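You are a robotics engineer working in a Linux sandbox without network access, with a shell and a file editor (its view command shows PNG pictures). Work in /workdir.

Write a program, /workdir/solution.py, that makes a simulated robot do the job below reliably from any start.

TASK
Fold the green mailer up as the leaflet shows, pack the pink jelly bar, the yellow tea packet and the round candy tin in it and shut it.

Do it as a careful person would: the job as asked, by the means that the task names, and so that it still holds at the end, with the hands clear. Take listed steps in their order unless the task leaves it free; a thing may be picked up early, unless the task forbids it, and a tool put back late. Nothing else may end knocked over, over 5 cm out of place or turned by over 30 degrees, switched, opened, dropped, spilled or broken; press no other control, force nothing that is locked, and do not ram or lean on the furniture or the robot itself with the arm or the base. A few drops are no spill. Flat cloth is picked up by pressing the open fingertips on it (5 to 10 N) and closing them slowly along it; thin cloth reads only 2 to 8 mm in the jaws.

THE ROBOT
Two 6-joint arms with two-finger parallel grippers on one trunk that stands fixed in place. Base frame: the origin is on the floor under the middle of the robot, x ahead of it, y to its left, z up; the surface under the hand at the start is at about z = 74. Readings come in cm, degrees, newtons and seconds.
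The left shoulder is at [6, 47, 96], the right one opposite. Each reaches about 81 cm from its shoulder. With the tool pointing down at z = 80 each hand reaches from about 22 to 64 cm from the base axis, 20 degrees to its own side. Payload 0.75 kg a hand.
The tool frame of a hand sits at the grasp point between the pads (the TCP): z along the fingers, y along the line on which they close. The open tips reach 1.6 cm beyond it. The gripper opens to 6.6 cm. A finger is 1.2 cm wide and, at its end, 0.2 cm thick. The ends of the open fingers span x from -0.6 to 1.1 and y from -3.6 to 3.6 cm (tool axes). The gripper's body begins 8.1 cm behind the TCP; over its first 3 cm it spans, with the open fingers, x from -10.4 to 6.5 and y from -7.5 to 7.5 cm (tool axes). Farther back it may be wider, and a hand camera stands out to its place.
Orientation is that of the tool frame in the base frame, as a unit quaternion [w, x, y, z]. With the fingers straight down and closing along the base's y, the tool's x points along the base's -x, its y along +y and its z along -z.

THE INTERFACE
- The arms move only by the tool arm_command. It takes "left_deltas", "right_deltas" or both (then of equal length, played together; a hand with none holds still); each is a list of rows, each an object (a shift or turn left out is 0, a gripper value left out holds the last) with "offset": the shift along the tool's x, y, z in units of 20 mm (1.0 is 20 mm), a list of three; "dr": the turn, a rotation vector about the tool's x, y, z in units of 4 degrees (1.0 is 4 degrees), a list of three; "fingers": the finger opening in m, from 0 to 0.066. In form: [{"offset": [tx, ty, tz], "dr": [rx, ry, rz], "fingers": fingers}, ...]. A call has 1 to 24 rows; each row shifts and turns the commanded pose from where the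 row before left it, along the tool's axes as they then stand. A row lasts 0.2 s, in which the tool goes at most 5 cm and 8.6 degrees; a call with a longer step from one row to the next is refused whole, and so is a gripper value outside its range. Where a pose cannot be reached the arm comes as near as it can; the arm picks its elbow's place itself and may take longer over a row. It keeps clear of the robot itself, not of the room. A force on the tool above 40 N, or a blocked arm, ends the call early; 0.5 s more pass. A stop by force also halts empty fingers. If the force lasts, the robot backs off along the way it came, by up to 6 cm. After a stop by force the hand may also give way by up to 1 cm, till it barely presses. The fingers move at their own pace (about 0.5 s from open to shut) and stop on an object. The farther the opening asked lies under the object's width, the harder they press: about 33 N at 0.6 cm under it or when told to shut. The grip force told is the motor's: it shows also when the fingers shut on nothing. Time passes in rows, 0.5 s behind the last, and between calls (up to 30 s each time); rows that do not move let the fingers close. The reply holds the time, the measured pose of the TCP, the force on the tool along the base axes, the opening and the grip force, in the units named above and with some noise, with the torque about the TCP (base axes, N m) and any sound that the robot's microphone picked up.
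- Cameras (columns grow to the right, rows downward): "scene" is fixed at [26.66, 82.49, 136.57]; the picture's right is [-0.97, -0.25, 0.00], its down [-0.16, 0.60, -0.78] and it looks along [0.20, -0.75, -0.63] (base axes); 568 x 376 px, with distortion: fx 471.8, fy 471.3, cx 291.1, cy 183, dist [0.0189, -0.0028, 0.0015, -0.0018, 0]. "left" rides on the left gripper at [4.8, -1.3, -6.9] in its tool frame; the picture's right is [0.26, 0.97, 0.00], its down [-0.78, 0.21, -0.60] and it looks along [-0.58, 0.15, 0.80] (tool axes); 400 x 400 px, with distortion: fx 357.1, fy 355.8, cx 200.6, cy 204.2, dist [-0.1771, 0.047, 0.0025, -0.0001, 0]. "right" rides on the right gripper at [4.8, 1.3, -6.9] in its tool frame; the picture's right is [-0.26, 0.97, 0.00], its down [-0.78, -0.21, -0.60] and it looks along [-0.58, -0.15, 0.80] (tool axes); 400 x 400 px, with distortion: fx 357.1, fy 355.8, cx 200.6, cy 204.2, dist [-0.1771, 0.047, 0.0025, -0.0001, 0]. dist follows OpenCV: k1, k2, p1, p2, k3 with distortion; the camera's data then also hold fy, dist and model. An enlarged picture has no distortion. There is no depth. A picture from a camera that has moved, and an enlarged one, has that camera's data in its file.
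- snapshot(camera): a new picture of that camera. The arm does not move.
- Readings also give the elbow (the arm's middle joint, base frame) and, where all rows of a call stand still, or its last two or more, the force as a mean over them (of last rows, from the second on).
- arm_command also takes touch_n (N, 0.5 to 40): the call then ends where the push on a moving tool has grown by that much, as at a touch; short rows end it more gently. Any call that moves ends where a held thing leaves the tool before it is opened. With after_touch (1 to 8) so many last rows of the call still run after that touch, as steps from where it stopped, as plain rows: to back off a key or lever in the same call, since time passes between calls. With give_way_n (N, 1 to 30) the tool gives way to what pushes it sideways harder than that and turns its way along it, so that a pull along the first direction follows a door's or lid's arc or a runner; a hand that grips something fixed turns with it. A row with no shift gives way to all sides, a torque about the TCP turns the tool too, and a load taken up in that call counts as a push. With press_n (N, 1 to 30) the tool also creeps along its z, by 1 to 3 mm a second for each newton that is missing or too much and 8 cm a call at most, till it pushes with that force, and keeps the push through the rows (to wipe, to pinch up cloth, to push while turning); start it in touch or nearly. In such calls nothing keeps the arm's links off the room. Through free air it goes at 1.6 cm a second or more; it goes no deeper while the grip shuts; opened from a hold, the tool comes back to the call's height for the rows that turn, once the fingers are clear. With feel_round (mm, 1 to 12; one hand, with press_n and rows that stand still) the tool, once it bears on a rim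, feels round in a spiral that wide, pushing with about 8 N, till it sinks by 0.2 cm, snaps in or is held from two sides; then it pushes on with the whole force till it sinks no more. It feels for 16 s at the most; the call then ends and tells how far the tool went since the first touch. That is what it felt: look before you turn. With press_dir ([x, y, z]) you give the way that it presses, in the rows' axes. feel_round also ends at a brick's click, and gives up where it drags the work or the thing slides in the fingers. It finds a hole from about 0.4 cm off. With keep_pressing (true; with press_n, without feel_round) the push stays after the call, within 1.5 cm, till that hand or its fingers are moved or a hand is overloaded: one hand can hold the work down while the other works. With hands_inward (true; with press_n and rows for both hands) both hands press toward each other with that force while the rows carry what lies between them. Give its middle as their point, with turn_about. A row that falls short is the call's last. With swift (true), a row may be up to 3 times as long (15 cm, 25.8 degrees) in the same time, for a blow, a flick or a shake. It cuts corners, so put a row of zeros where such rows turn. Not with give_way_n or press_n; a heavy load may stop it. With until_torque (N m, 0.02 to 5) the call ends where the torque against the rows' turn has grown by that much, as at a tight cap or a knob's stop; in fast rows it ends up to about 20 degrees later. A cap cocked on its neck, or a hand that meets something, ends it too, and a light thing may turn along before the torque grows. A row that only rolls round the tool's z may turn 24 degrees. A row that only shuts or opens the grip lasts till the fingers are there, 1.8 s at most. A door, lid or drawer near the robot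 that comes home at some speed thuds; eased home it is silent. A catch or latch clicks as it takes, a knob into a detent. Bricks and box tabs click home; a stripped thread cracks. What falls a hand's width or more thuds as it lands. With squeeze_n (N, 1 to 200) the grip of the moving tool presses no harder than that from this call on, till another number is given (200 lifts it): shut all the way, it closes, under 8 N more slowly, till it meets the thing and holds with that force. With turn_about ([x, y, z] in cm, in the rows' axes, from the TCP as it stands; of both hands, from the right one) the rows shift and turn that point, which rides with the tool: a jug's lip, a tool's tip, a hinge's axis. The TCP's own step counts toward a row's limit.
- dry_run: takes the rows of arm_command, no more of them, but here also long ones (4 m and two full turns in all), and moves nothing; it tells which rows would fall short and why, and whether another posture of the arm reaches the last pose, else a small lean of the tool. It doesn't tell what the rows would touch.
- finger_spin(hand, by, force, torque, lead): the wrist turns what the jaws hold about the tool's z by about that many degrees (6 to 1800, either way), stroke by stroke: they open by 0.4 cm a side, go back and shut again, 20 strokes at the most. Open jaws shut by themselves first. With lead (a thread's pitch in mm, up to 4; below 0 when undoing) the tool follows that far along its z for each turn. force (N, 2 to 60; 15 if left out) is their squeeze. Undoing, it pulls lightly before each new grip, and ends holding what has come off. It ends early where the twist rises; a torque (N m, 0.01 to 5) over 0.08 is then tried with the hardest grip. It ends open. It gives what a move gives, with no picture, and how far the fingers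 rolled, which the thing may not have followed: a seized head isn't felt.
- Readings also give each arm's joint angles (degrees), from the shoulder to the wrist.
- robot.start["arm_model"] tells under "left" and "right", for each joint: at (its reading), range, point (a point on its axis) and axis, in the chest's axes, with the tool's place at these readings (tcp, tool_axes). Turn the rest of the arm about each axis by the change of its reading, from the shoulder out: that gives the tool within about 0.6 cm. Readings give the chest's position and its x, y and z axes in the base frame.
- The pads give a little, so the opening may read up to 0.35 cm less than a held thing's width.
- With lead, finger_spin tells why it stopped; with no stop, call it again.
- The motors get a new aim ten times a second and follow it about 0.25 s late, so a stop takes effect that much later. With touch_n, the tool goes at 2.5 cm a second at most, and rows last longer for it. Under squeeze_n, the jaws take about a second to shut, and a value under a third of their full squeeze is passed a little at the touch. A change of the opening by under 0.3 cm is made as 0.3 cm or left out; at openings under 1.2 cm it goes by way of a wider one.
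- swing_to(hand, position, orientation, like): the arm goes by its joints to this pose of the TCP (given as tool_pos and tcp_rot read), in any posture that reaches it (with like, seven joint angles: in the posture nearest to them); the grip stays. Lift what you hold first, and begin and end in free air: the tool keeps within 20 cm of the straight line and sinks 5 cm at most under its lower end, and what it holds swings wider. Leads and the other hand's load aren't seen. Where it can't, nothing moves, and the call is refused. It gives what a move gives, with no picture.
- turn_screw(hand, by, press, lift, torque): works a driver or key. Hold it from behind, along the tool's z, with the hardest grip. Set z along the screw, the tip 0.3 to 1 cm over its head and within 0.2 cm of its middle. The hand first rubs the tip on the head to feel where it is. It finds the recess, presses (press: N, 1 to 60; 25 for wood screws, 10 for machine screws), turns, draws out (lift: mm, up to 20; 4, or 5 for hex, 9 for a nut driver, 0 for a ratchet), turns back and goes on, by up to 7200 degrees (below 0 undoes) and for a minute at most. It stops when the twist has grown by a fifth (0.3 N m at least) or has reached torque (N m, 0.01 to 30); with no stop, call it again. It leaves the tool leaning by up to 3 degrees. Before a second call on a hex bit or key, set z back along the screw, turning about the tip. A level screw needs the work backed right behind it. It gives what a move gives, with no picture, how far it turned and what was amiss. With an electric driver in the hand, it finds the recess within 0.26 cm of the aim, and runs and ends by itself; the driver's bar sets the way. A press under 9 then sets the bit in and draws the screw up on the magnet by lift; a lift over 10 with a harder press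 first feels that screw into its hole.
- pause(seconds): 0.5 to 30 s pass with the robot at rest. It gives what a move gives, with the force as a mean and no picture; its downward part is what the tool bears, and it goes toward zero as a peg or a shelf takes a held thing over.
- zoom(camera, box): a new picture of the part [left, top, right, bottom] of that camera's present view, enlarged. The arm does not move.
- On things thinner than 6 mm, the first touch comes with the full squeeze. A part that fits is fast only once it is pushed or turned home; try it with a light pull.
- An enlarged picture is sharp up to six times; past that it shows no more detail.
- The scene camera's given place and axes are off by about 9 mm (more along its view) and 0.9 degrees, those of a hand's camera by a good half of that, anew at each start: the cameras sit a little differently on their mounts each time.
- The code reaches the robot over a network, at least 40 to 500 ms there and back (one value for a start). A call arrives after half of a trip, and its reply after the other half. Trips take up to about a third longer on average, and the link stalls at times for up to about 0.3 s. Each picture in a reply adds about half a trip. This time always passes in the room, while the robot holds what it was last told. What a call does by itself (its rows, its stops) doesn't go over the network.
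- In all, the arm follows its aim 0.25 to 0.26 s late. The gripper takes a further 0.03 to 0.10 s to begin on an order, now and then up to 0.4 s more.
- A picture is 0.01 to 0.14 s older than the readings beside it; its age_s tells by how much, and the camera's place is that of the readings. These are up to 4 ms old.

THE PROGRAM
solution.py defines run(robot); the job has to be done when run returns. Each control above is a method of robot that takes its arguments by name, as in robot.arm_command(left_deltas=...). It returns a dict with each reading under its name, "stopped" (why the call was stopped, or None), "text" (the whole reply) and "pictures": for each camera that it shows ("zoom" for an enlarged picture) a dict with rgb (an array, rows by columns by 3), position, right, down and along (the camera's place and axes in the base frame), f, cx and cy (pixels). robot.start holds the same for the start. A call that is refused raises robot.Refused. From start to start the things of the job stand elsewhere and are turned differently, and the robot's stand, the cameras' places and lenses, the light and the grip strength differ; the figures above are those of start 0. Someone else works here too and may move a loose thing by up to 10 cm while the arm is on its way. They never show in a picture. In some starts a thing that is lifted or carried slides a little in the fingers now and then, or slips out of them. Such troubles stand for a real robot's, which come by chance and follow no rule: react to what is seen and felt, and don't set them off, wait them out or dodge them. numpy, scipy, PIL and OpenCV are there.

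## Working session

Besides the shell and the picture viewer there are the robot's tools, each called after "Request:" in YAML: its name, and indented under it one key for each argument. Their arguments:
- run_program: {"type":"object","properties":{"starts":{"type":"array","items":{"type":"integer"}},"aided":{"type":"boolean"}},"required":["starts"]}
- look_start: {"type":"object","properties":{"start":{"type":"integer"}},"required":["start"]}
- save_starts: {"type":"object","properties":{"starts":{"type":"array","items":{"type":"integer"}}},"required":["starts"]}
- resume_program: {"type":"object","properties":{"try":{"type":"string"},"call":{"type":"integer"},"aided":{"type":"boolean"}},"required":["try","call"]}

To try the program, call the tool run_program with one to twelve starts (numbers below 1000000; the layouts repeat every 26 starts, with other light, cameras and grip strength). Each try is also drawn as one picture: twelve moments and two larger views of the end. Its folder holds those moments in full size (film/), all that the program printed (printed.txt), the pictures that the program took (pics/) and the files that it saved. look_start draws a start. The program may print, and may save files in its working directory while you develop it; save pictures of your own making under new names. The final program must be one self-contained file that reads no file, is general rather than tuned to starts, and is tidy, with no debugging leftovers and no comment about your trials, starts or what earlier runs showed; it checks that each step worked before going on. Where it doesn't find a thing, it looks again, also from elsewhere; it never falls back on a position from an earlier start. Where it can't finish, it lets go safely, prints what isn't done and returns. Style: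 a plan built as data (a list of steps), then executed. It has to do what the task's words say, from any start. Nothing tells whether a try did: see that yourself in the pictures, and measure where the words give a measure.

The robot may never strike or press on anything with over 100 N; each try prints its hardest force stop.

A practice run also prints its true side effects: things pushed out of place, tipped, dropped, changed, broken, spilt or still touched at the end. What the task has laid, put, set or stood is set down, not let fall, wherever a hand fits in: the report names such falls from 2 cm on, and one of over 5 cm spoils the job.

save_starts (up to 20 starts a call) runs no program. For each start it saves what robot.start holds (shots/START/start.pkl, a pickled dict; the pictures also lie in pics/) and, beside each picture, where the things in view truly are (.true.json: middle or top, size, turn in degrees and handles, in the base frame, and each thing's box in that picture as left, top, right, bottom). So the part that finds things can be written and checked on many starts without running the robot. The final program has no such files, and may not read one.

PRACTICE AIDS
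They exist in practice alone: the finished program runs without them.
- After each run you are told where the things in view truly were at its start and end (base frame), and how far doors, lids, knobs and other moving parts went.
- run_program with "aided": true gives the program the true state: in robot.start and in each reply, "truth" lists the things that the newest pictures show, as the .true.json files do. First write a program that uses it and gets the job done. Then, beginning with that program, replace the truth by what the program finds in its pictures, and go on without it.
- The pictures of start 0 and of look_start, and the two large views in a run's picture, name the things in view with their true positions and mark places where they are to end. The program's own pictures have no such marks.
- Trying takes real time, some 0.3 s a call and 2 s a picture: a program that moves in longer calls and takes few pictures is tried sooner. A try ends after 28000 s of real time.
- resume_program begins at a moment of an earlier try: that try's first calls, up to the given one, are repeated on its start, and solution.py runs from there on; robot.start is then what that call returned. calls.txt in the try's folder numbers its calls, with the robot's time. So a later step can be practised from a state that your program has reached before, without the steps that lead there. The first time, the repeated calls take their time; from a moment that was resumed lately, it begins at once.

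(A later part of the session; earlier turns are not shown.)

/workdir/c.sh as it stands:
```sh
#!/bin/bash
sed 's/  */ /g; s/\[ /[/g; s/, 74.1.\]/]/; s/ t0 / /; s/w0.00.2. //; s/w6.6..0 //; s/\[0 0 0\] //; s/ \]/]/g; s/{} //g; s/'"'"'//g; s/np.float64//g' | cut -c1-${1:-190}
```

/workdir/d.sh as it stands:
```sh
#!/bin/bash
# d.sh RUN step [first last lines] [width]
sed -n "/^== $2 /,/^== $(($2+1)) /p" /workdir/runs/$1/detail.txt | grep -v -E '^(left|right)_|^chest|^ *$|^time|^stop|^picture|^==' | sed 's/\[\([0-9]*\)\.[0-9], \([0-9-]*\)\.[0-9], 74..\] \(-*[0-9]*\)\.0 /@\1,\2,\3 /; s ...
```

```bash
cd /workdir && ./d.sh 068_start57 9 1 14 220; echo; ./d.sh 068_start57 10 1 22 220; cat runs/068_start57/log.txt | grep -E '^(6|7|8|9) '
```

```text
drag [48.87 -2.95 -5.06] -> [47. 7.5 -20.]
339 dragged l [-5.35 2.08 3.78] lag0.0 w0.20/33 [-6 0 3] @46,7,-109 bw=89 fw=88 lbe=92 rfe=89 riw=98 row=90 rwt=81 
342 LOOK r m0 [47. 7.5 -19.1] fl=-4 lfe=86 lbe=88 lw=11 miss [-0.09 0.22] 0.9 true lbe=92
343 to r [2.95 -4.71 13.83] lag0.3 [-3 -12 1] @46,7,-109 bw=89 fw=88 lbe=92 rfe=89 riw=98 rwt=81 tf=-2 
344 go r [10.69 -4.33 11.37] lag0.4 [-12 -16 3] @46,7,-109 bw=82 fw=88 lbe=92 l=-37 rbe=89 rfe=89 rwt=81 tf=-2 
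345 go r [4.19 -4.46 13.55] lag0.4 [6 17 -8] @46,7,-109 bw=88 fw=88 lbe=92 l=-16 rbe=89 rfe=89 rwt=81 tf=-2 
348 LOOK r m0 [47.2 7.4 -19.5] l=-19 lfe=86 lbe=87 lw=11 miss [0.06 0.17] 0.2 true lbe=92 l=-16

350 go l [-5.4 5.88 7.11] lag0.4 w3.37/0 [16 -1 -8] @46,7,-109 bw=88 fw=88 lbe=92 llw=10 l=-16 rfe=89 rwt=81 
354 LOOK lr m0 [47.2 7.3 -19.2] l=-19 lfe=83 lbe=95 lw=9 miss [-0.04 0.09] 0.3 true l=-16
355 to l [-5.56 2.12 7.94] lag0.4 w3.76/0 [-5 4 0] @46,7,-109 bw=88 fw=88 lbe=92 llw=10 l=-16 rfe=89 riw=98 row=90 rwt=81 
356 go l [-5.58 2.15 2.39] lag0.6 w0.19/33 [-2 1 1] @46,7,-109 bw=89 fw=89 lbe=92 l=-15 rbe=89 rfe=89 riw=98 row=90 rwt=81 
358 LOOK r m0 [46.8 7.6 -19.6] l=-19 lfe=81 lbe=95 lw=11 miss [-0.02 0.18] -0.2 true lbe=92 l=-15
359 go l [-4.9 7.05 6.79] lag0.4 w0.19/32 [-16 -2 8] [48.3, 11.9, 79.3] -109.0 t22 bw=89 fw=89 lbe=92 low=3 lwt=12 rbe=89 rfe=89 riw=98 row=90 rwt=81 
360 go l [-4.85 2. 2.66] lag0.4 w0.19/32 [-16 9 6] @46,7,-108 t2 bw=89 fw=90 lbe=92 l=-15 rbe=89 rfe=90 riw=98 row=90 rwt=81 
361 go l [-5.14 1.92 2.23] lag0.2 w0.19/33 @46,7,-109 bw=89 fw=90 lbe=92 l=-15 rbe=89 rfe=89 riw=98 row=90 rwt=81 
363 LOOK r m0 [46.9 7.6 -19.] l=-17 lfe=79 lbe=94 lw=10 miss [0.03 0.13] 0.2 true 
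366 LOOK r m0 [46.8 7.6 -18.9] l=-17 fl=-5 lfe=79 lbe=92 lw=9 miss [-0.04 0.14] 0.4 true 
TROUBLE Trouble(the left outer panel stands at 1 degrees)
372 LOOK lr m0 [46.8 7.5 -19.] l=-17 fl=-3 lfe=73 lbe=95 lw=9 miss [0.04 -0.] 0.5 true 
377 LOOK lr m0 [46.7 7.4 -18.8] l=-17 lfe=75 lbe=93 lw=6 miss [0.01 -0.16] 0.6 true lw=10
378 to l [-5.54 1.86 7.94] lag0.4 w3.77/0 [1 -1 1] @46,7,-109 bw=89 fw=90 lbe=92 llw=10 l=-15 rbe=89 rfe=89 riw=98 row=90 rwt=81 
379 go l [-5.73 2.22 2.28] lag0.7 w0.19/33 [-6 2 1] @46,7,-109 bw=89 fw=90 lbe=92 l=-15 rbe=89 rfe=89 riw=98 row=90 rwt=81 
382 LOOK r m0 [46.3 7.8 -19.1] l=-18 lfe=75 lbe=93 lw=10 miss [0.01 0.15] 0.3 true 
383 go l [-4.97 7.35 6.85] lag0.3 w0.19/33 [-14 -2 8] [47.9, 12.6, 79.4] -109.0 t22 bw=89 fw=90 lbe=92 low=3 lwt=12 rbe=89 rfe=89 riw=98 row=90 rwt=81 
384 go l [-4.68 1.96 2.6] lag0.5 w0.19/33 [-16 9 5] @46,7,-108 t2 bw=89 fw=90 lbe=92 l=-15 rbe=89 rfe=89 riw=98 row=90 rwt=81 
385 go l [-4.92 1.81 2.25] lag0.2 w0.19/33 [-1 1 0] @46,7,-109 bw=89 fw=90 lbe=92 l=-15 rbe=89 rfe=89 riw=98 row=90 rwt=81 
387 LOOK r m0 [46.6 7.7 -19.] l=-17 lfe=75 lbe=92 lw=10 miss [0.02 0.15] 0.5 true 
390 LOOK r m0 [46.5 7.7 -18.8] l=-16 fl=-5 lfe=75 lbe=92 lw=9 miss [-0.06 0.13] 0.5 true 
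TROUBLE Trouble(the left outer panel stands at 1 degrees)
6 [258] fold the right ears in x3 t=740 cpu=114 [38 18 -5] rfe=97 rbe=93
7 [301] start the right side wall's  x1 t=765 cpu=117 [ 43  19 -16] ro=26
8 [312] roll the right side wall in  x1 t=835 cpu=121 [49 -3 -5] ro=90 rt=81 ri=98
9 [338] lean the lid back x1 t=860 cpu=123 [ 47   7 -19] l=-19
```

View /workdir/runs/068_start57/film.png

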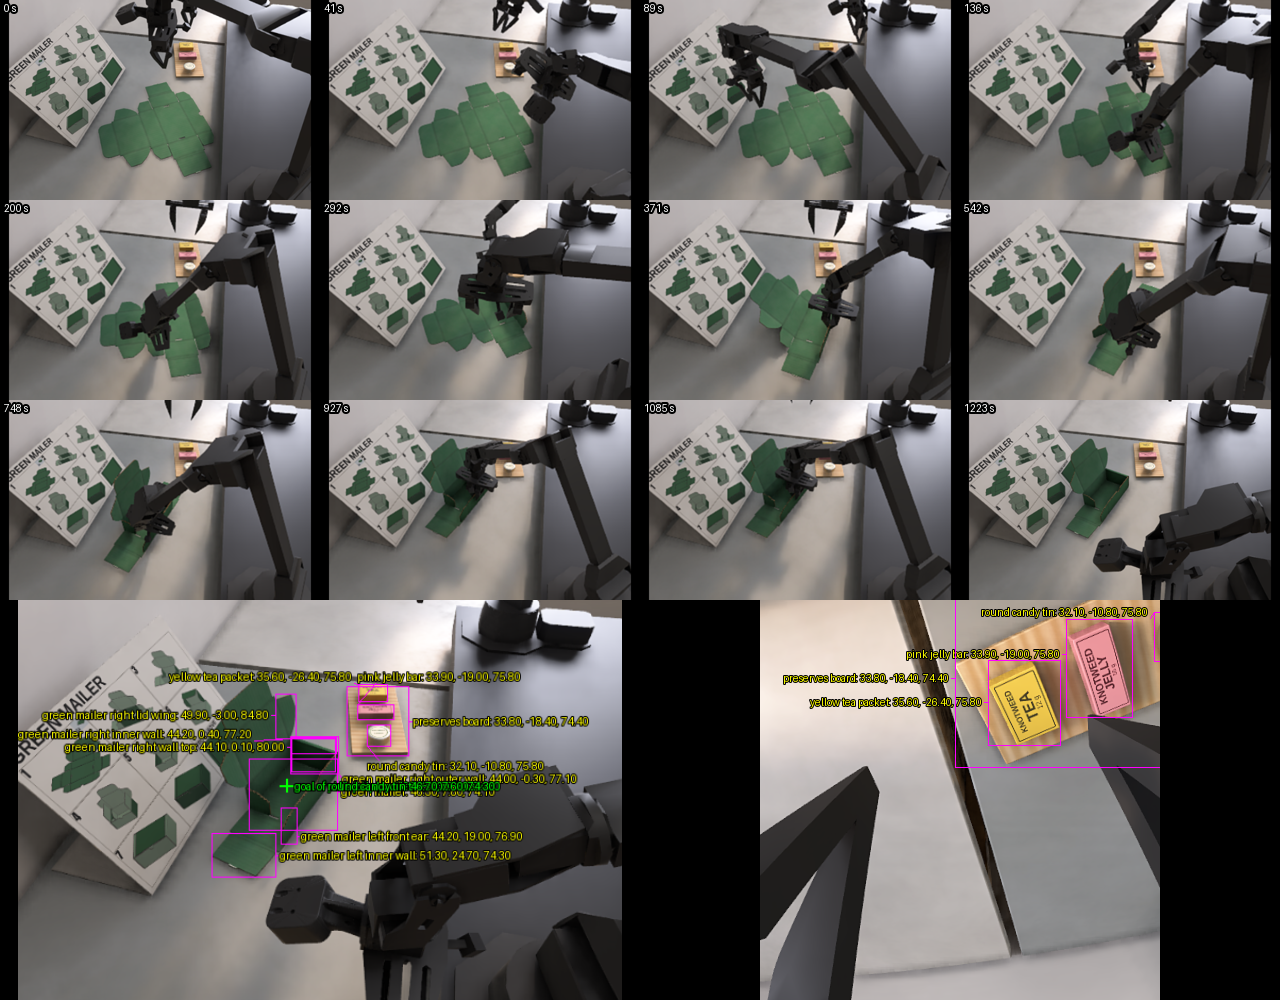

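```bash
cd /workdir && ./d.sh 068_start57 5 25 90 200 | grep -v ^spot; cat src/fit.py
```

```text
214 to l [-6.71 7.73 7.01] lag0.2 w4.66/0 [-1 -1 2] @35,18,-106 bw=88 fw=69 lbe=-36 llw=11 tf=-2 
215 go l [-5.15 4.46 2.89] lag0.1 w0.19/33 [-8 0 3] @35,18,-106 bw=87 fw=88 lbe=-36 llw=11 
218 LOOK r m1 [35.3 18.9 -16.] f=88 b=86 fl=-4 lbe=-37 lw=6 rbe=-34 miss [-0.13 -0.] 0.6 true lw=11
drag [35.33 18.86 -16.03] -> [37. 19.5 -10.]
219 dragged l [-5.24 4.34 3.06] lag0.2 w0.19/33 [-1 0 5] @37,19,-100 t1 bw=87 fw=86 lbe=-36 llw=11 
220 go l [-5.39 7.38 7.2] lag0.2 w3.37/0 [11 -2 -8] @37,19,-101 bw=87 fw=69 lbe=-36 llw=11 tf=-2 
224 LOOK lr m0 [37.6 19.3 -11.] f=70 b=86 fl=-3 lbe=-38 lw=11 rbe=-34 miss [-0.06 -0.13] 0.5 true 
225 to r [-6.63 -7.61 6.6] lag0.5 w4.57/0 [0 -2 0] @37,19,-101 bw=87 fw=69 rbe=-32 tf=-2 
226 go r [-5.44 -4.53 2.42] lag0.4 w0.26/6 [-6 -15 2] @37,19,-101 bw=86 fw=87 rbe=-32 
TROUBLE Trouble(the right hand has no grip on the mailer)
231 LOOK lr m1 [37.9 19.2 -9.1] f=70 b=85 fl=-4 lfe=89 lbe=-38 lw=10 rbe=-34 miss [-0.02 0.01] 0.4 true 
235 LOOK lr m1 [37.8 19.2 -9.1] f=69 b=85 lfe=90 lbe=-38 lw=11 rbe=-34 ri=-3 miss [-0.11 -0.06] 0.2 true 
236 to r [-6.42 -7.64 6.87] lag0.3 w4.61/0 [2 9 2] @37,19,-99 bw=86 fw=69 rbe=-32 tf=-2 
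237 go r [-5.3 -4.51 2.63] lag0.2 w0.19/33 [1 -2 0] @37,19,-99 t1 bw=85 fw=87 rbe=-32 
240 LOOK l m0 [37.8 19.2 -9.4] f=89 b=84 fl=-3 lfe=90 lbe=-37 lw=10 rbe=-34 miss [-0.07 -0.14] 0.0 true 
241 to l [10.06 9.91 1.06] lag0.3 [-4 1 3] @37,19,-99 t1 bw=85 fw=87 lbe=-36 llw=11 rbe=-32 
242 go l [2.39 9.88 1.93] lag0.4 w4.51/0 [16 4 -8] @37,19,-98 t1 bw=93 fw=88 lbe=62 llw=11 
243 go l [2.96 7.02 2.47] lag0.3 w3.20/0 [-9 2 6] @37,19,-100 bw=85 fw=87 lbe=115 llw=11 
244 go l [4.93 5.45 2.66] lag0.3 w0.78/1 [-5 3 4] @37,19,-100 bw=84 fw=88 lbe=170 llw=11 
245 go l [0.54 10.72 2.14] lag0.2 w6.05/0 [15 1 -8] @37,19,-99 bw=84 fw=88 lbe=92 llw=11 
248 LOOK l m0 [37.8 18.9 -9.3] f=89 b=84 fl=-6 lbe=93 lw=9 rbe=-34 miss [0.02 -0.31] 0.1 true 
251 LOOK l m0 [37.8 18.9 -9.3] f=89 b=85 lbe=93 lw=9 rfe=-4 rbe=-34 miss [-0.06 -0.29] 0.1 true 
TROUBLE Trouble(the left front ear panel stands at 1 degrees)
257 LOOK lr m2 [38.3 18.8 -6.3] f=70 b=85 fl=-5 lfe=89 lbe=95 lw=10 rbe=-34 ri=-3 miss [-0.14 -0.13] 0.2 true 


# The mailer's state: its place (x, y, heading), its tilt about its own x and y, and its folds.
FOLDS = {name: 5 + k for k, name in enumerate(NAMES[1:])}
# For each kind of panel: the least and the greatest fold, and how much it may have changed unnoticed.
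FOLD_RANGES = {"front": (-3, 120, 8), "back": (-3, 160, 5), "lid": (-50, 100, 6), "flap": (-10, 130, 5), "ear": (-60, 125, 8),
               "wing": (-20, 130, 6), "outer": (-3, 100, 3), "top": (-3, 100, 3), "inner": (-3, 125, 3)}


def fold_range(name):
    return FOLD_RANGES[name.split()[-1]]


def state_frames(state):
    tilt = frame(rot(np.radians([state[3], state[4], 0])))
    return panel_frames({name: state[k] for name, k in FOLDS.items()}, standing(state[:3]) @ tilt)


def carried_by(name):
    """The numbers of a panel and of all that hang on it."""
    return [NAMES.index(name)] + sum((carried_by(child) for child in NAMES if PANELS[child][0] == name), [])


class Sight:
    """What one view tells of the mailer: where there is card, and where its brown cut edges run."""

    def __init__(self, view, excused, leaflet_x):
        self.view = view
        self.plain = view.on_level(np.dstack(np.indices(excused.shape)[::-1]), TABLE_Z)[..., 0] < leaflet_x
        unsure = excused | view.dark | (cv2.blur(view.rgb, (3, 3)).max(axis=2) < 28)
        view.dark = view.dark | unsure & ~view.green
        green = cv2.morphologyEx(view.soft, cv2.MORPH_CLOSE, np.ones((5, 5)))
        r, g, _ = (cv2.GaussianBlur(view.rgb.astype(np.float32), (0, 0), 0.7) / view.cast / np.sqrt(3)).transpose(2, 0, 1)
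        ridge = cv2.morphologyEx((r - g) / (r + g + 20), cv2.MORPH_TOPHAT, np.ones((7, 7)))
        cuts = np.clip(ridge / (0.05 + 0.07 * green) - 0.3, 0, 1.3) * (r > 0.8 * g) * ~(view.hidden | view.dark)
        self.cuts = cv2.GaussianBlur(cuts.astype(np.float32), (0, 0), 1)
        self.cut_evidence = ((self.cuts - 0.2) * ~(view.hidden | view.dark)).astype(np.float32)
        card = 2 * np.maximum(green, np.minimum(1.5 * self.cuts, 1)) - 1
        self.card = np.where(view.hidden, 0, np.where(unsure, np.maximum(card, 0), card)).astype(np.float32)

    def silhouette(self, T):
        pixels = self.view.project(np.einsum("nij,nj->ni", T[CORNER_PANEL], CORNERS)[:, :3])
        pixels = np.clip(8 * pixels + 0.5, -30000, 30000).astype(np.int32)
        mask = np.zeros(self.card.shape, np.uint8)
        for k in range(len(NAMES)):
            cv2.fillPoly(mask, [pixels[CORNER_PANEL == k]], 1, cv2.LINE_8, 3)
        return mask

    def score(self, frames, panels=()):
        """How much card (cm2) the panels cover, and how well the cut edges of the given ones lie on brown lines."""
        view, T = self.view, np.array([frames[name] for name in NAMES])
        mask, eye = self.silhouette(T), view.pose[:3, 3]
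        score = cv2.mean(self.card, mask)[0] * cv2.countNonZero(mask) / 80
        own = np.flatnonzero(EDGE_CUT & np.isin(EDGE_PANEL, panels))
        if len(own):
            T = T[EDGE_PANEL[own]]
            points = np.einsum("nij,nj->ni", T[:, :3, :2], EDGE_POINT[own]) + T[:, :3, 3] + T[:, :3, 2] * CARD / 2
            rays = points - eye
            facing = -np.einsum("nij,nj,ni->n", T[:, :3, :2], EDGE_OUT[own], rays) / np.linalg.norm(rays, axis=1)
            shown = np.clip(2 * facing, 0, 1) * (cast(frames, eye, rays)[0] > 0.985)
            score += 0.6 * shown @ view.sample(self.cut_evidence, view.project(points))[:, 0]
        return score

    def match(self, pose, frames, reach):
        """Pairs the cut edges that face the camera with brown lines, and the rest of the outline with green borders."""
        view = self.view.posed(pose)
        flat, points, pixels, normal, facing = outline_in(view, frames, CARD / 2)
        keep = np.flatnonzero(EDGE_CUT & (facing > 0.3))
        keep = keep[cast(frames, pose[:3, 3], points[keep] - pose[:3, 3])[0] > 0.985]
        matches = [match_edges(view, frames, reach, 0.3)]
        if len(keep):
            steps = np.arange(-reach - 1.5, reach + 1.51, 0.5)
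            profile = view.sample(self.cuts, pixels[keep, None] + normal[keep, None] * steps[:, None])
            best = np.argmax(profile[:, 3:-3] * np.exp(-0.5 * (steps[3:-3] / reach) ** 2), axis=1)
            window = profile[np.arange(len(keep))[:, None], best[:, None] + np.arange(7)]
            offset = steps[best] + window ** 3 @ np.arange(7) / 2 / (np.sum(window ** 3, axis=1) + 1e-9)
            hit, offset = keep[window[:, 3] > 0.2], offset[window[:, 3] > 0.2]
            matches.append((hit, flat[hit], normal[hit], pixels[hit] + normal[hit] * offset[:, None]))
        return [np.concatenate(parts) for parts in zip(*matches)]

    def misfit(self, frames):
        """The area (cm2) of card that the model misses or has too much."""
        mask = self.silhouette(np.array([frames[name] for name in NAMES]))
        labels = cv2.connectedComponents((self.card > 0.3).astype(np.uint8) | mask)[1]
        wrong = np.where(mask, self.card < -0.5, np.isin(labels, labels[mask > 0][::50]) & self.plain)
        return cv2.countNonZero(cv2.morphologyEx(wrong.astype(np.uint8), cv2.MORPH_OPEN, np.ones((5, 5)))) / 80


def total_score(sights, state, panels=()):
    frames = state_frames(state)
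    return sum(sight.score(frames, panels) for sight in sights)


def search_place(sights, state):
    """The state moved, by a hand's width or so, to where it covers most of the card that is seen."""
    frames = panel_frames({name: state[k] for name, k in FOLDS.items()})
    points = np.vstack([apply(frames[name], points) for name, points in CARD_POINTS.items()])[::11]
    places = state[:3] + np.array(list(product(np.arange(-12, 13, 1.5), np.arange(-12, 13, 1.5), range(-48, 49, 8))))
    points = np.einsum("pij,nj->pni", standing(places)[:, :3], np.insert(points, 3, 1, axis=1))
    rough = sum(sight.view.sample(cv2.blur(sight.card, (9, 9)), sight.view.project(points)).mean(axis=1) for sight in sights)

    def loss(place):
        return -total_score(sights, np.r_[place, state[3:]])

    places = sorted(places[np.argsort(-rough)[:240:2]], key=loss)
    simplex = np.vstack([np.zeros(3), np.diag([1.5, 1.5, 8])])
    fits = [minimize(loss, place, method="Nelder-Mead", options={"initial_simplex": place + simplex, "maxfev": 70})
            for place in places[:4]]
    return np.r_[min(fits, key=lambda fit: fit.fun).x, state[3:]]


def surprise(name, angles, likely):
    """What it costs that a fold stands at these angles, given some likely states."""
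    away = np.abs(np.subtract.outer(angles, likely[:, FOLDS[name]])).min(axis=-1)
    return 0.8 * np.log1p((away / fold_range(name)[2]) ** 2)


def scan_mailer(sights, state, likely, loose, fixed):
    """Improve the place and each fold in turn by trying values."""
    def best(changes, panels=(), costs=0):
        return state + changes[np.argmax(np.array([total_score(sights, tried, panels) for tried in state + changes]) - costs)]

    axes = np.eye(len(state))
    shifts = np.vstack([0 * axes[0], axes[:3], -axes[:3]]) * np.r_[1, 1, 3, np.zeros(len(state) - 3)]
    for steps, stride in (((0.3, 0.3), 5), ((0.6, 0.3, 0.3, 0.15), 2)):
        for step in steps:
            state = best(step * shifts, costs=0.3 * shifts.any(axis=1))
        for name in sorted((name for name in FOLDS if name not in fixed), key=lambda name: name not in loose):
            k, (low, high, spread) = FOLDS[name], fold_range(name)
            changes = stride * np.arange(-40, 41)
            changes = changes[np.abs(changes) <= (10 if stride == 2 else 200 if name in loose else 6 * spread)]
            changes = changes[(changes == 0) | (state[k] + changes >= low) & (state[k] + changes <= high)]
            state = best(np.outer(changes, axes[k]), carried_by(name), surprise(name, state[k] + changes, likely))
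    return state


def refine_mailer(sights, state, fixed):
    """Fit the whole state to the borders of the green, allowing each camera to be turned a little."""
    def parts(values):
        poses = [nudged(sight.view.pose, np.r_[0, 0, 0, turn]) for sight, turn in zip(sights, values[len(state):].reshape(-1, 3))]
        return zip(sights, poses), state_frames(values[:len(state)])

    def matcher(values, reach):
        cameras, frames = parts(values)
        return [sight.match(pose, frames, reach) for sight, pose in cameras]

    def errors(values, matches):
        cameras, frames = parts(values)
        return np.concatenate([edge_errors(sight.view, pose, frames, match) for (sight, pose), match in zip(cameras, matches)])

    folds = [0.5 if name in fixed else 0.7 * fold_range(name)[2] for name in FOLDS]
    spread = np.r_[0.6, 0.6, 2, 0.7, 0.7, folds, [0.002] * 3 * len(sights)]
    return refine(np.r_[state, np.zeros(3 * len(sights))], spread, errors, matcher, [6, 4, 3, 3])[0][:len(state)]


def fit_mailer(sights, likely, loose, fixed):
    """The state that best explains the views, and its misfit. The search begins at each of the likely states;
    where none fits, it tries other places, and then lets every fold be loose."""
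    def fit(state, loose):
        state = refine_mailer(sights, scan_mailer(sights, state, likely, loose, fixed), fixed)
        score = total_score(sights, state, range(len(NAMES))) - sum(surprise(name, state[k], likely) for name, k in FOLDS.items())
        return score, np.mean([sight.misfit(state_frames(state)) for sight in sights]), state

    def best(fits):
        return max(fits, key=lambda fit: fit[0])

    found = best(fit(state, loose) for state in likely)
    if found[1] > 4:
        found = best([found] + [fit(search_place(sights, state), loose) for state in likely])
    if found[1] > 6:
        found = best([found, fit(search_place(sights, found[2]), FOLDS)])
    return found[2], found[1]
```

```bash
cd /workdir && cat t_v11.py looklib.py | head -70; python t_v11.py 068_start57 257
```

```text
"""python t_v11.py RUN_startN CALL [RUN CALL ...]: redo one look and draw it"""
import sys; from looklib import *
ims=[]
for run,n in zip(sys.argv[1::2],sys.argv[2::2]):
    c=packer(run); L=[L for L in stream(f'runs/{run}/looks.pkl') if L['n']==int(n)][0]
    views=setup(c,L); c.fixed=L['fixed']
    m=Packer.estimate(c,views,L['expected']); print(run,n,round(m,1),short(c.folds))
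    sights=list(map(c.sight,views))
    st=lambda f: np.r_[c.place(),0,0,[f[k] for k in FOLDS]]
    tb,tf=true_of(L); f2=c.folds|{k:v for k,v in tf.items() if abs(v-c.folds[k])>8}
    for f in (c.folds,f2):
        s=st(f); print(' score',round(total_score(sights,s,range(len(NAMES))),1),'misfit',[round(x.misfit(state_frames(s)),1) for x in sights])
    for v in views: ims+=[outline(v,panel_frames(c.folds,c.box),1.5),outline(v,panel_frames(f2,c.box),1.5,(0,0,255))]
sheet(ims,2)
exec(''.join(open(f'/workdir/src/{n}.py').read() for n in ['arm','model','motion','cell','vision','fit','look','ops','task','dev']))
import pickle,glob
from PIL import Image
np.set_printoptions(precision=2,suppress=True,linewidth=170)
def stream(f):
    with open(f,'rb') as h:
        while True:
            try: yield pickle.load(h)
            except EOFError: return
class Dummy:
    Refused=RuntimeError
    def __init__(s,start): s.start=start
def packer(run):
    c=Packer(Dummy(pickle.load(open(f'/workdir/runs/{run}/start.pkl','rb'))))
    st,arms,_=pickle.load(open(f'/workdir/runs/{run}/state1.pkl','rb'))
    c.__dict__.update(st)
    for h in HANDS: c.arms[h].offset=arms[h]['offset']
    return c
def setup(c,L):
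    views=[]
    for h,raw in L['raws'].items():
        for a in HANDS: c.arms[a].read(raw); c.arms[a].opening=c.arms[a].width
        c.robot.snapshot=lambda camera: raw
        views.append(c.shot(h))
    c.box,c.folds,c.staying,c.holder,c.by_side,c.keys=L['box'].copy(),dict(L['folds']),set(L['staying']),L['holder'],L['by_side'],dict(L['keys'])
    return views
def true_of(L):
    return L['shift']@fine_box(L['truth']), {TRUTHNAME[k]:v for k,v in angles(L['truth']).items()}
def outline(view,frames,s=1,col=(255,0,0),im=None):
    if im is None: im=cv2.resize(view.rgb,None,fx=s,fy=s,interpolation=cv2.INTER_CUBIC).copy()
    for n in NAMES:
        P=apply(frames[n],np.insert(np.array(PANELS[n][3]),2,CARD/2,axis=1))
        P=np.vstack([np.linspace(a,b,max(int(np.linalg.norm(a-b)*3),2)) for a,b in zip(P,np.roll(P,-1,axis=0))])
        px=view.project(P); d,_=cast(frames,view.pose[:3,3],view.rays(px))
        own=(P-view.pose[:3,3])@view.pose[:3,2]
        for p in px[d>own-0.8]: cv2.circle(im,tuple(np.round((p+.5)*s-.5).astype(int)),0,col,-1)
    return im
def sheet(ims,cols,path='/workdir/v/a.png'):
    h=max(i.shape[0] for i in ims);w=max(i.shape[1] for i in ims)
    W=np.zeros((h*((len(ims)+cols-1)//cols),w*cols,3),np.uint8)
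    for k,i in enumerate(ims): W[h*(k//cols):h*(k//cols)+i.shape[0],w*(k%cols):w*(k%cols)+i.shape[1]]=i
    Image.fromarray(W).save(path)
068_start57 257 1.9 f=70 b=85 fl=-5 lfe=89 lbe=95 lw=10 rbe=-34 ri=-3
 score 867.3 misfit [3.4, 0.6]
 score 872.9 misfit [0.0, 0.0]
```

View /workdir/v/a.png

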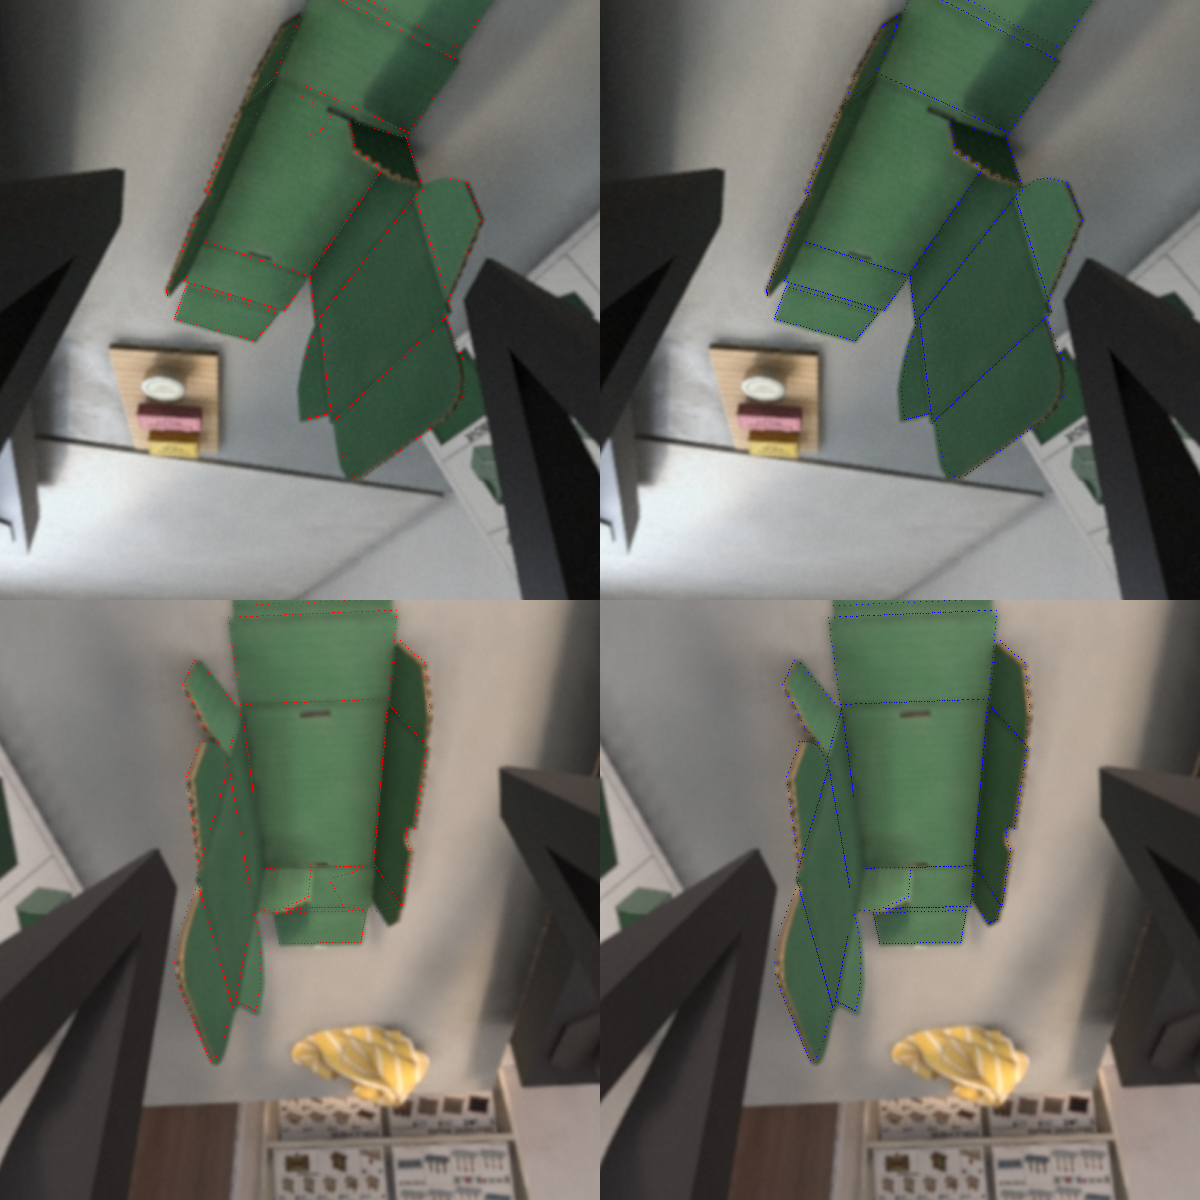

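```bash
cd /workdir && cat runs/068_start64/log.txt | head -3; ./d.sh 068_start64 1 1 24 200; python t_v11.py 068_start64 78
```

```text
miss [-0.01  0.53] 1.5
found [32.04 25.03 -2.97] 16.75 60.5 [ 38.5 -11. ] [ 1.5 -0.4  0.7 -1.1  0.2  1.5] [ 0.5 -0.8 -1.1 -0.7  2.1  1.6]
0 [0] find the mailer and the boar x1 t=108 cpu=11 [32 25 -3] 
slide [32.04 25.03 -2.97] -> [34. 19.5 14.]
57 to l [0.14 11. 2.57] lag0.2 [-3 1 1] @32,24,-94 
58 go l [-0.2 11.17 0.21] lag0.3 [1 1 4] @32,24,-94 
59 to r [-0.13 -11. 2.33] lag0.2 [-1 -3 1] @32,24,-94 
60 go r [-0.09 -10.72 1.72] lag1.3 [5 11 11] @32,24,-94 
drag [32.04 25.03 -2.97] -> [34. 19.5 14.]
61 dragged l [-0.51 10.96 0.26] lag0.5 [2 -3 0] @33,19,-79 rwt=1 
62 go l [0.09 10.96 2.47] lag0.2 [-3 1 -10] @33,19,-79 rwt=1 
63 go r [-0.37 -10.98 2.29] lag0.5 [18 14 -10] @33,19,-79 rwt=1 
68 LOOK lr m32 [33.8 19.9 12.4] miss [-0.2 0.15] -0.1 true 
73 LOOK lr m27 [33.9 19.9 12.3] miss [-0.09 0.15] -0.2 true 
78 LOOK lr m27 [33.8 19.9 12.3] miss [-0.2 0.19] -0.2 true 
TROUBLE Trouble(the mailer is not seen well)
83 LOOK lr m34 [33.8 19.8 12.3] miss [-0.17 0.1] -0.2 true 
88 LOOK lr m26 [33.9 19.9 12.3] miss [-0.14 0.14] -0.2 true 
93 LOOK lr m25 [33.8 19.9 12.3] b=5 lw=-12 lo=9 rfe=4 rw=-8 miss [-0.16 0.2] 0.0 true lo=3
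96 LOOK lr m25 [33.8 19.9 12.3] b=5 lw=-13 lo=9 rfe=4 rw=-8 miss [-0.12 0.19] 0.0 true lo=3
101 LOOK lr m26 [33.9 19.9 12.4] b=5 lw=-13 lo=9 rfe=4 rw=-8 miss [-0.12 0.14] -0.1 true lo=3
106 LOOK lr m28 [33.9 20. 12.1] b=5 lw=-13 lo=9 rfe=4 rw=-8 miss [-0.1 0.25] -0.4 true lo=3
TROUBLE Trouble(the mailer is not seen well)
109 LOOK lr m30 [33.8 19.9 12.2] b=5 lw=-13 lo=9 rfe=4 rw=-8 miss [-0.15 0.2] -0.3 true lo=3
114 LOOK lr m24 [33.9 20. 12.4] b=7 fl=3 lbe=3 lw=-14 lo=11 rfe=4 rw=-11 miss [-0.06 0.29] -0.1 true lbe=3 lo=3
119 LOOK lr m22 [33.7 19.9 12.2] b=6 lw=-14 lo=8 rfe=4 rw=-9 miss [-0.19 0.18] -0.0 true lo=3
122 LOOK lr m22 [33.8 19.9 12.2] b=5 lw=-14 lo=7 rfe=4 rw=-7 miss [-0.14 0.18] -0.1 true lo=3
068_start64 78 26.6 
 score 772.4 misfit [0.0, 58.0]
 score 772.4 misfit [0.0, 58.0]
```

```bash
cd /workdir && ./d.sh 068_start69 2 1 8 220; echo; ./d.sh 068_start57 2 1 8 220; echo;  ./d.sh 068_start69 4 1 60 200 | grep -v ^spot;  ./d.sh 068_start69 5 1 16 200
```

```text
136 to l [3.7 3.11 2.46] lag0.1 [-8 4 2] @35,20,-78 fw=32 
137 go l [3.71 3.16 0.41] lag0.2 [0 -1 18] @35,20,-78 fw=32 
139 LOOK r m0 [35.1 19.7 11.4] f=33 lo=3 ri=-3 miss [0.03 -0.11] 0.2 true 
140 to r [-11.88 -4.85 1.69] lag0.2 w6.59/0 [5 4 0] @35,20,-78 fw=32 
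141 go r [-6.14 -4.69 4.] lag1.1 w5.08/1 [-18 -17 3] @35,20,-78 t1 fw=76 
142 STOP stopped in row 5 (left hand): the force on the tool passed its limit at 40 N (the readings are from after the stop); the commanded pose is now the measured one r [-2.56 -4.41 2.59] lag1.5 w3.51/1 [15 17 -1] @35,
 [21.19, -21.8, 104.21]
right joints allow a turn about the tools z of: [230.0, -110.0]

84 to l [3.63 3.08 2.53] lag0.1 [-6 5 4] @33,18,-70 fw=25 
85 go l [3.59 3.37 0.33] lag0.4 [-3 3 18] @33,18,-70 fw=25 
87 LOOK r m0 [33.8 18.4 19.4] f=26 lfe=3 rbe=-4 miss [-0.03 -0.05] 0.3 true 
88 to r [-11.91 -4.95 1.47] lag0.2 [-4 -5 2] @33,18,-71 fw=25 
89 go r [-6.03 -4.81 3.83] lag1.0 w5.02/2 [-23 -15 4] @33,18,-68 fw=73 
90 STOP stopped in row 5 (left hand): the force on the tool passed its limit at 40 N (the readings are from after the stop); the commanded pose is now the measured one r [-2.01 -4.45 2.83] lag1.1 w3.54/0 [16 12 0] @34,18
: [22.01, -22.29, 104.41]
right joints allow a turn about the tools z of: [240.0, -100.0]

215 to l [-6.62 2.07 8.03] lag0.1 w4.59/0 [-1 4 1] @32,19,-72 bw=41 fw=69 lfe=-1 rfe=-1 
216 go l [-5.3 1.83 2.79] lag0.2 w0.19/27 [0 -4 4] @32,19,-72 bw=38 fw=88 lfe=-1 rfe=-1 
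218 LOOK r m0 [33.1 18.7 17.8] f=90 b=36 l=3 fl=-6 lbe=3 lw=11 rbe=8 rt=-3 miss [0.06 -0.06] 0.4 true 
drag [33.09 18.74 17.85] -> [33. 21. -10.]
219 dragged l [-5.3 2.14 2.68] lag0.1 w0.19/27 [1 0 4] @32,21,-100 bw=38 fw=88 lfe=-1 rfe=-1 
220 go l [-5.56 2.17 8.11] lag0.2 w3.43/0 [1 1 -10] @32,21,-100 bw=38 fw=69 lfe=-1 rfe=-1 
224 LOOK lr m0 [32.9 21. -10.3] f=70 b=37 lw=10 rbe=4 miss [-0.1 0.04] 0.3 true 
225 to r [0.05 -15.48 2.81] lag0.1 w6.59/0 [-1 -5 4] @32,21,-100 bw=38 fw=69 lfe=-1 rfe=-1 
226 go r [0.04 -15.59 0.66] lag0.1 w6.59/0 [2 8 10] @32,21,-100 bw=38 fw=69 lfe=-1 rfe=-1 
227 to l [16.96 15.06 5.02] lag0.2 w6.59/0 [-4 -2 0] @32,21,-100 bw=39 fw=69 llw=10 rfe=-1 
228 go l [14.43 3.77 8.22] lag0.6 w6.59/0 [13 -1 -9] @32,21,-100 t1 bw=47 fw=70 llw=11 rfe=-1 
229 go l [-0.5 4.74 10.6] lag0.3 w6.59/0 [4 -1 6] @32,21,-100 bw=118 fw=69 lfe=-1 llw=10 l=5 rfe=-1 
230 go l [-3.21 4.67 6.43] lag0.9 w6.59/0 [-17 7 31] @32,21,-100 bw=139 fw=69 lfe=-1 llw=10 l=15 rbe=-4 rfe=-1 tf=-14 
231 go r [-0.1 -15.55 2.41] lag0.5 w6.59/0 [4 11 -12] @33,21,-99 bw=145 fw=69 lfe=-1 llw=10 l=10 rbe=-17 rfe=-1 tf=-12 
234 LOOK r m0 [33.4 20.7 -9.5] f=68 b=150 lw=10 lo=3 rbe=-25 rw=9 miss [0.09 0.03] 0.3 true l=6 fl=-10 lbe=-25 b=147
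235 to r [2.53 -4.41 4.37] lag0.2 [-4 -9 2] @33,21,-99 bw=148 fw=69 lfe=-1 llw=10 l=5 rbe=-28 rfe=-1 tf=-9 
236 go r [1.53 -4.53 2.98] lag0.6 [5 5 5] @33,21,-99 bw=148 fw=69 lfe=-1 llw=10 l=4 rbe=-28 rfe=-1 tf=-8 
237 go r [1.54 -4.65 2.77] lag0.7 [8 9 9] @33,21,-99 bw=150 fw=69 lfe=-1 llw=10 l=2 rbe=-31 rfe=-1 tf=-7 
238 go r [1.48 -4.7 2.65] lag0.8 [6 5 12] @33,21,-99 bw=151 fw=69 lfe=-1 llw=10 rbe=-37 rfe=-1 tf=-6 
239 go r [1.37 -4.72 2.49] lag0.8 [1 -9 14] @33,21,-99 bw=154 fw=69 lfe=-1 llw=10 l=-3 rbe=-46 rfe=-1 tf=-5 
240 go r [1.35 -4.69 2.37] lag1.0 [8 5 16] @33,21,-99 bw=154 fw=69 lfe=-1 llw=10 l=-4 rbe=-54 rfe=-1 tf=-4 
241 go r [1.32 -4.7 2.37] lag1.2 [7 4 18] @33,21,-99 bw=154 fw=69 lfe=-1 llw=10 l=-4 rbe=-54 rfe=-1 tf=-4 
242 go r [1.32 -4.71 2.35] lag1.4 [4 -5 21] @33,21,-99 bw=155 fw=69 lfe=-1 llw=10 l=-5 rbe=-54 rfe=-1 tf=-4 
243 go r [1.31 -4.69 2.31] lag1.6 [11 12 26] @33,21,-99 bw=155 fw=69 lfe=-1 llw=10 l=-5 rbe=-54 rfe=-1 tf=-4 
244 go r [1.29 -4.68 2.32] lag1.8 [8 7 28] @33,21,-99 bw=155 fw=69 lfe=-1 llw=10 l=-6 rbe=-54 rfe=-1 tf=-4 
245 go r [1.27 -4.68 2.31] lag2.0 [4 0 32] @33,21,-99 bw=155 fw=69 lfe=-1 llw=10 l=-6 rbe=-54 rfe=-1 tf=-4 
246 go r [1.26 -4.68 2.31] lag2.2 [3 -2 33] @33,21,-99 bw=155 fw=69 lfe=-1 llw=10 l=-6 rbe=-54 rfe=-1 tf=-4 
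247 STOP stopped in row 2 (right hand): the force on the tool passed its limit at 40 N (the readings are from after the stop); the commanded pose is now the measured one r [1.31 -4.46 2.7] lag2.8 w0.0
elbow: [20.09, -21.8, 105.99]
right joints allow a turn about the tools z of: [130.0, -220.0]
TROUBLE Stopped(stopped in row 2 (right hand): the force on the tool passed its limit at 40 N (the readings are from after the stop); the commanded pose is now the measured one)
256 LOOK lr m2 [29.4 25. 10.4] f=68 b=150 lw=10 lo=3 rbe=-25 rw=9 miss [-0.1 -0.15] -0.0 true lbe=-33 lo=3 b=93
261 LOOK lr m0 [29.3 25.1 10.3] f=69 b=93 lbe=-36 lw=10 rbe=-31 miss [-0.14 -0.09] 0.4 true 
spot [31. 16.5 -26.] -0.2 r.reach-0.2,r.j2-0.2,r.body0.1,c.body0.5,c.board0.1
spot [34. 18. -6.] -0.3 l.roll-0.3,r.reach-0.2,r.j2-0.3,c.board-0.1
spot [29.32 25.14 10.34] -5.6 l.roll-2.6,l.body-4.3,r.reach-0.7,r.j2-5.6,r.body-1.3
spot [29.32 25.14 10.34] -4.3 l.roll-2.6,l.body-4.3,r.reach-0.5,r.j2-2.7,r.body-1.4
spot [29.32 25.14 10.34] -4.6 l.roll-2.6,l.body-4.3,r.reach-3.6,r.j2-4.6,r.body-1.3
spot [29.32 25.14 10.34] -4.6 l.roll-2.6,l.body-4.3,r.reach-3.3,r.j2-4.6,r.body-1.3
spot [29.32 25.14 10.34] -8.1 l.roll-2.6,l.body-4.3,r.reach-8.1,r.j2-4.1,r.body-1.3
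spot [29.32 25.14 10.34] -11.4 l.roll-2.6,l.body-4.3,r.reach-11.4,r.j2-4.4,r.body-1.3
263 to l [-6.65 0.88 8.06] lag0.1 w4.59/0 [1 0 2] @29,25,-79 bw=94 fw=68 lbe=-33 lfe=-1 llw=10 l=2 rfe=-1 tf=-1 
TROUBLE Trouble(the left hand would meet the robot)
269 LOOK lr m1 [29.4 25.1 10.2] f=69 b=93 lbe=-35 lw=11 rbe=-32 miss [-0.06 -0.11] -0.2 true 
273 LOOK lr m0 [29.4 25.1 10.3] f=69 b=93 lbe=-35 lw=12 rbe=-33 miss [-0.05 -0.05] -0.2 true rbe=-30
spot [31. 16.5 -26.] -0.2 r.reach-0.2,r.j2-0.2,r.body0.1,c.body0.5,c.board0.1
spot [34. 18. -6.] -0.3 l.roll-0.3,l.body1.0,r.reach-0.2,r.j2-0.3,c.board-0.1
spot [29.4 25.15 10.26] -5.6 l.roll-2.1,l.body-4.3,r.reach-0.7,r.j2-5.6,r.body-1.3
spot [29.4 25.15 10.26] -4.3 l.roll-2.1,l.body-4.3,r.reach-0.5,r.j2-2.9,r.body-1.4
```

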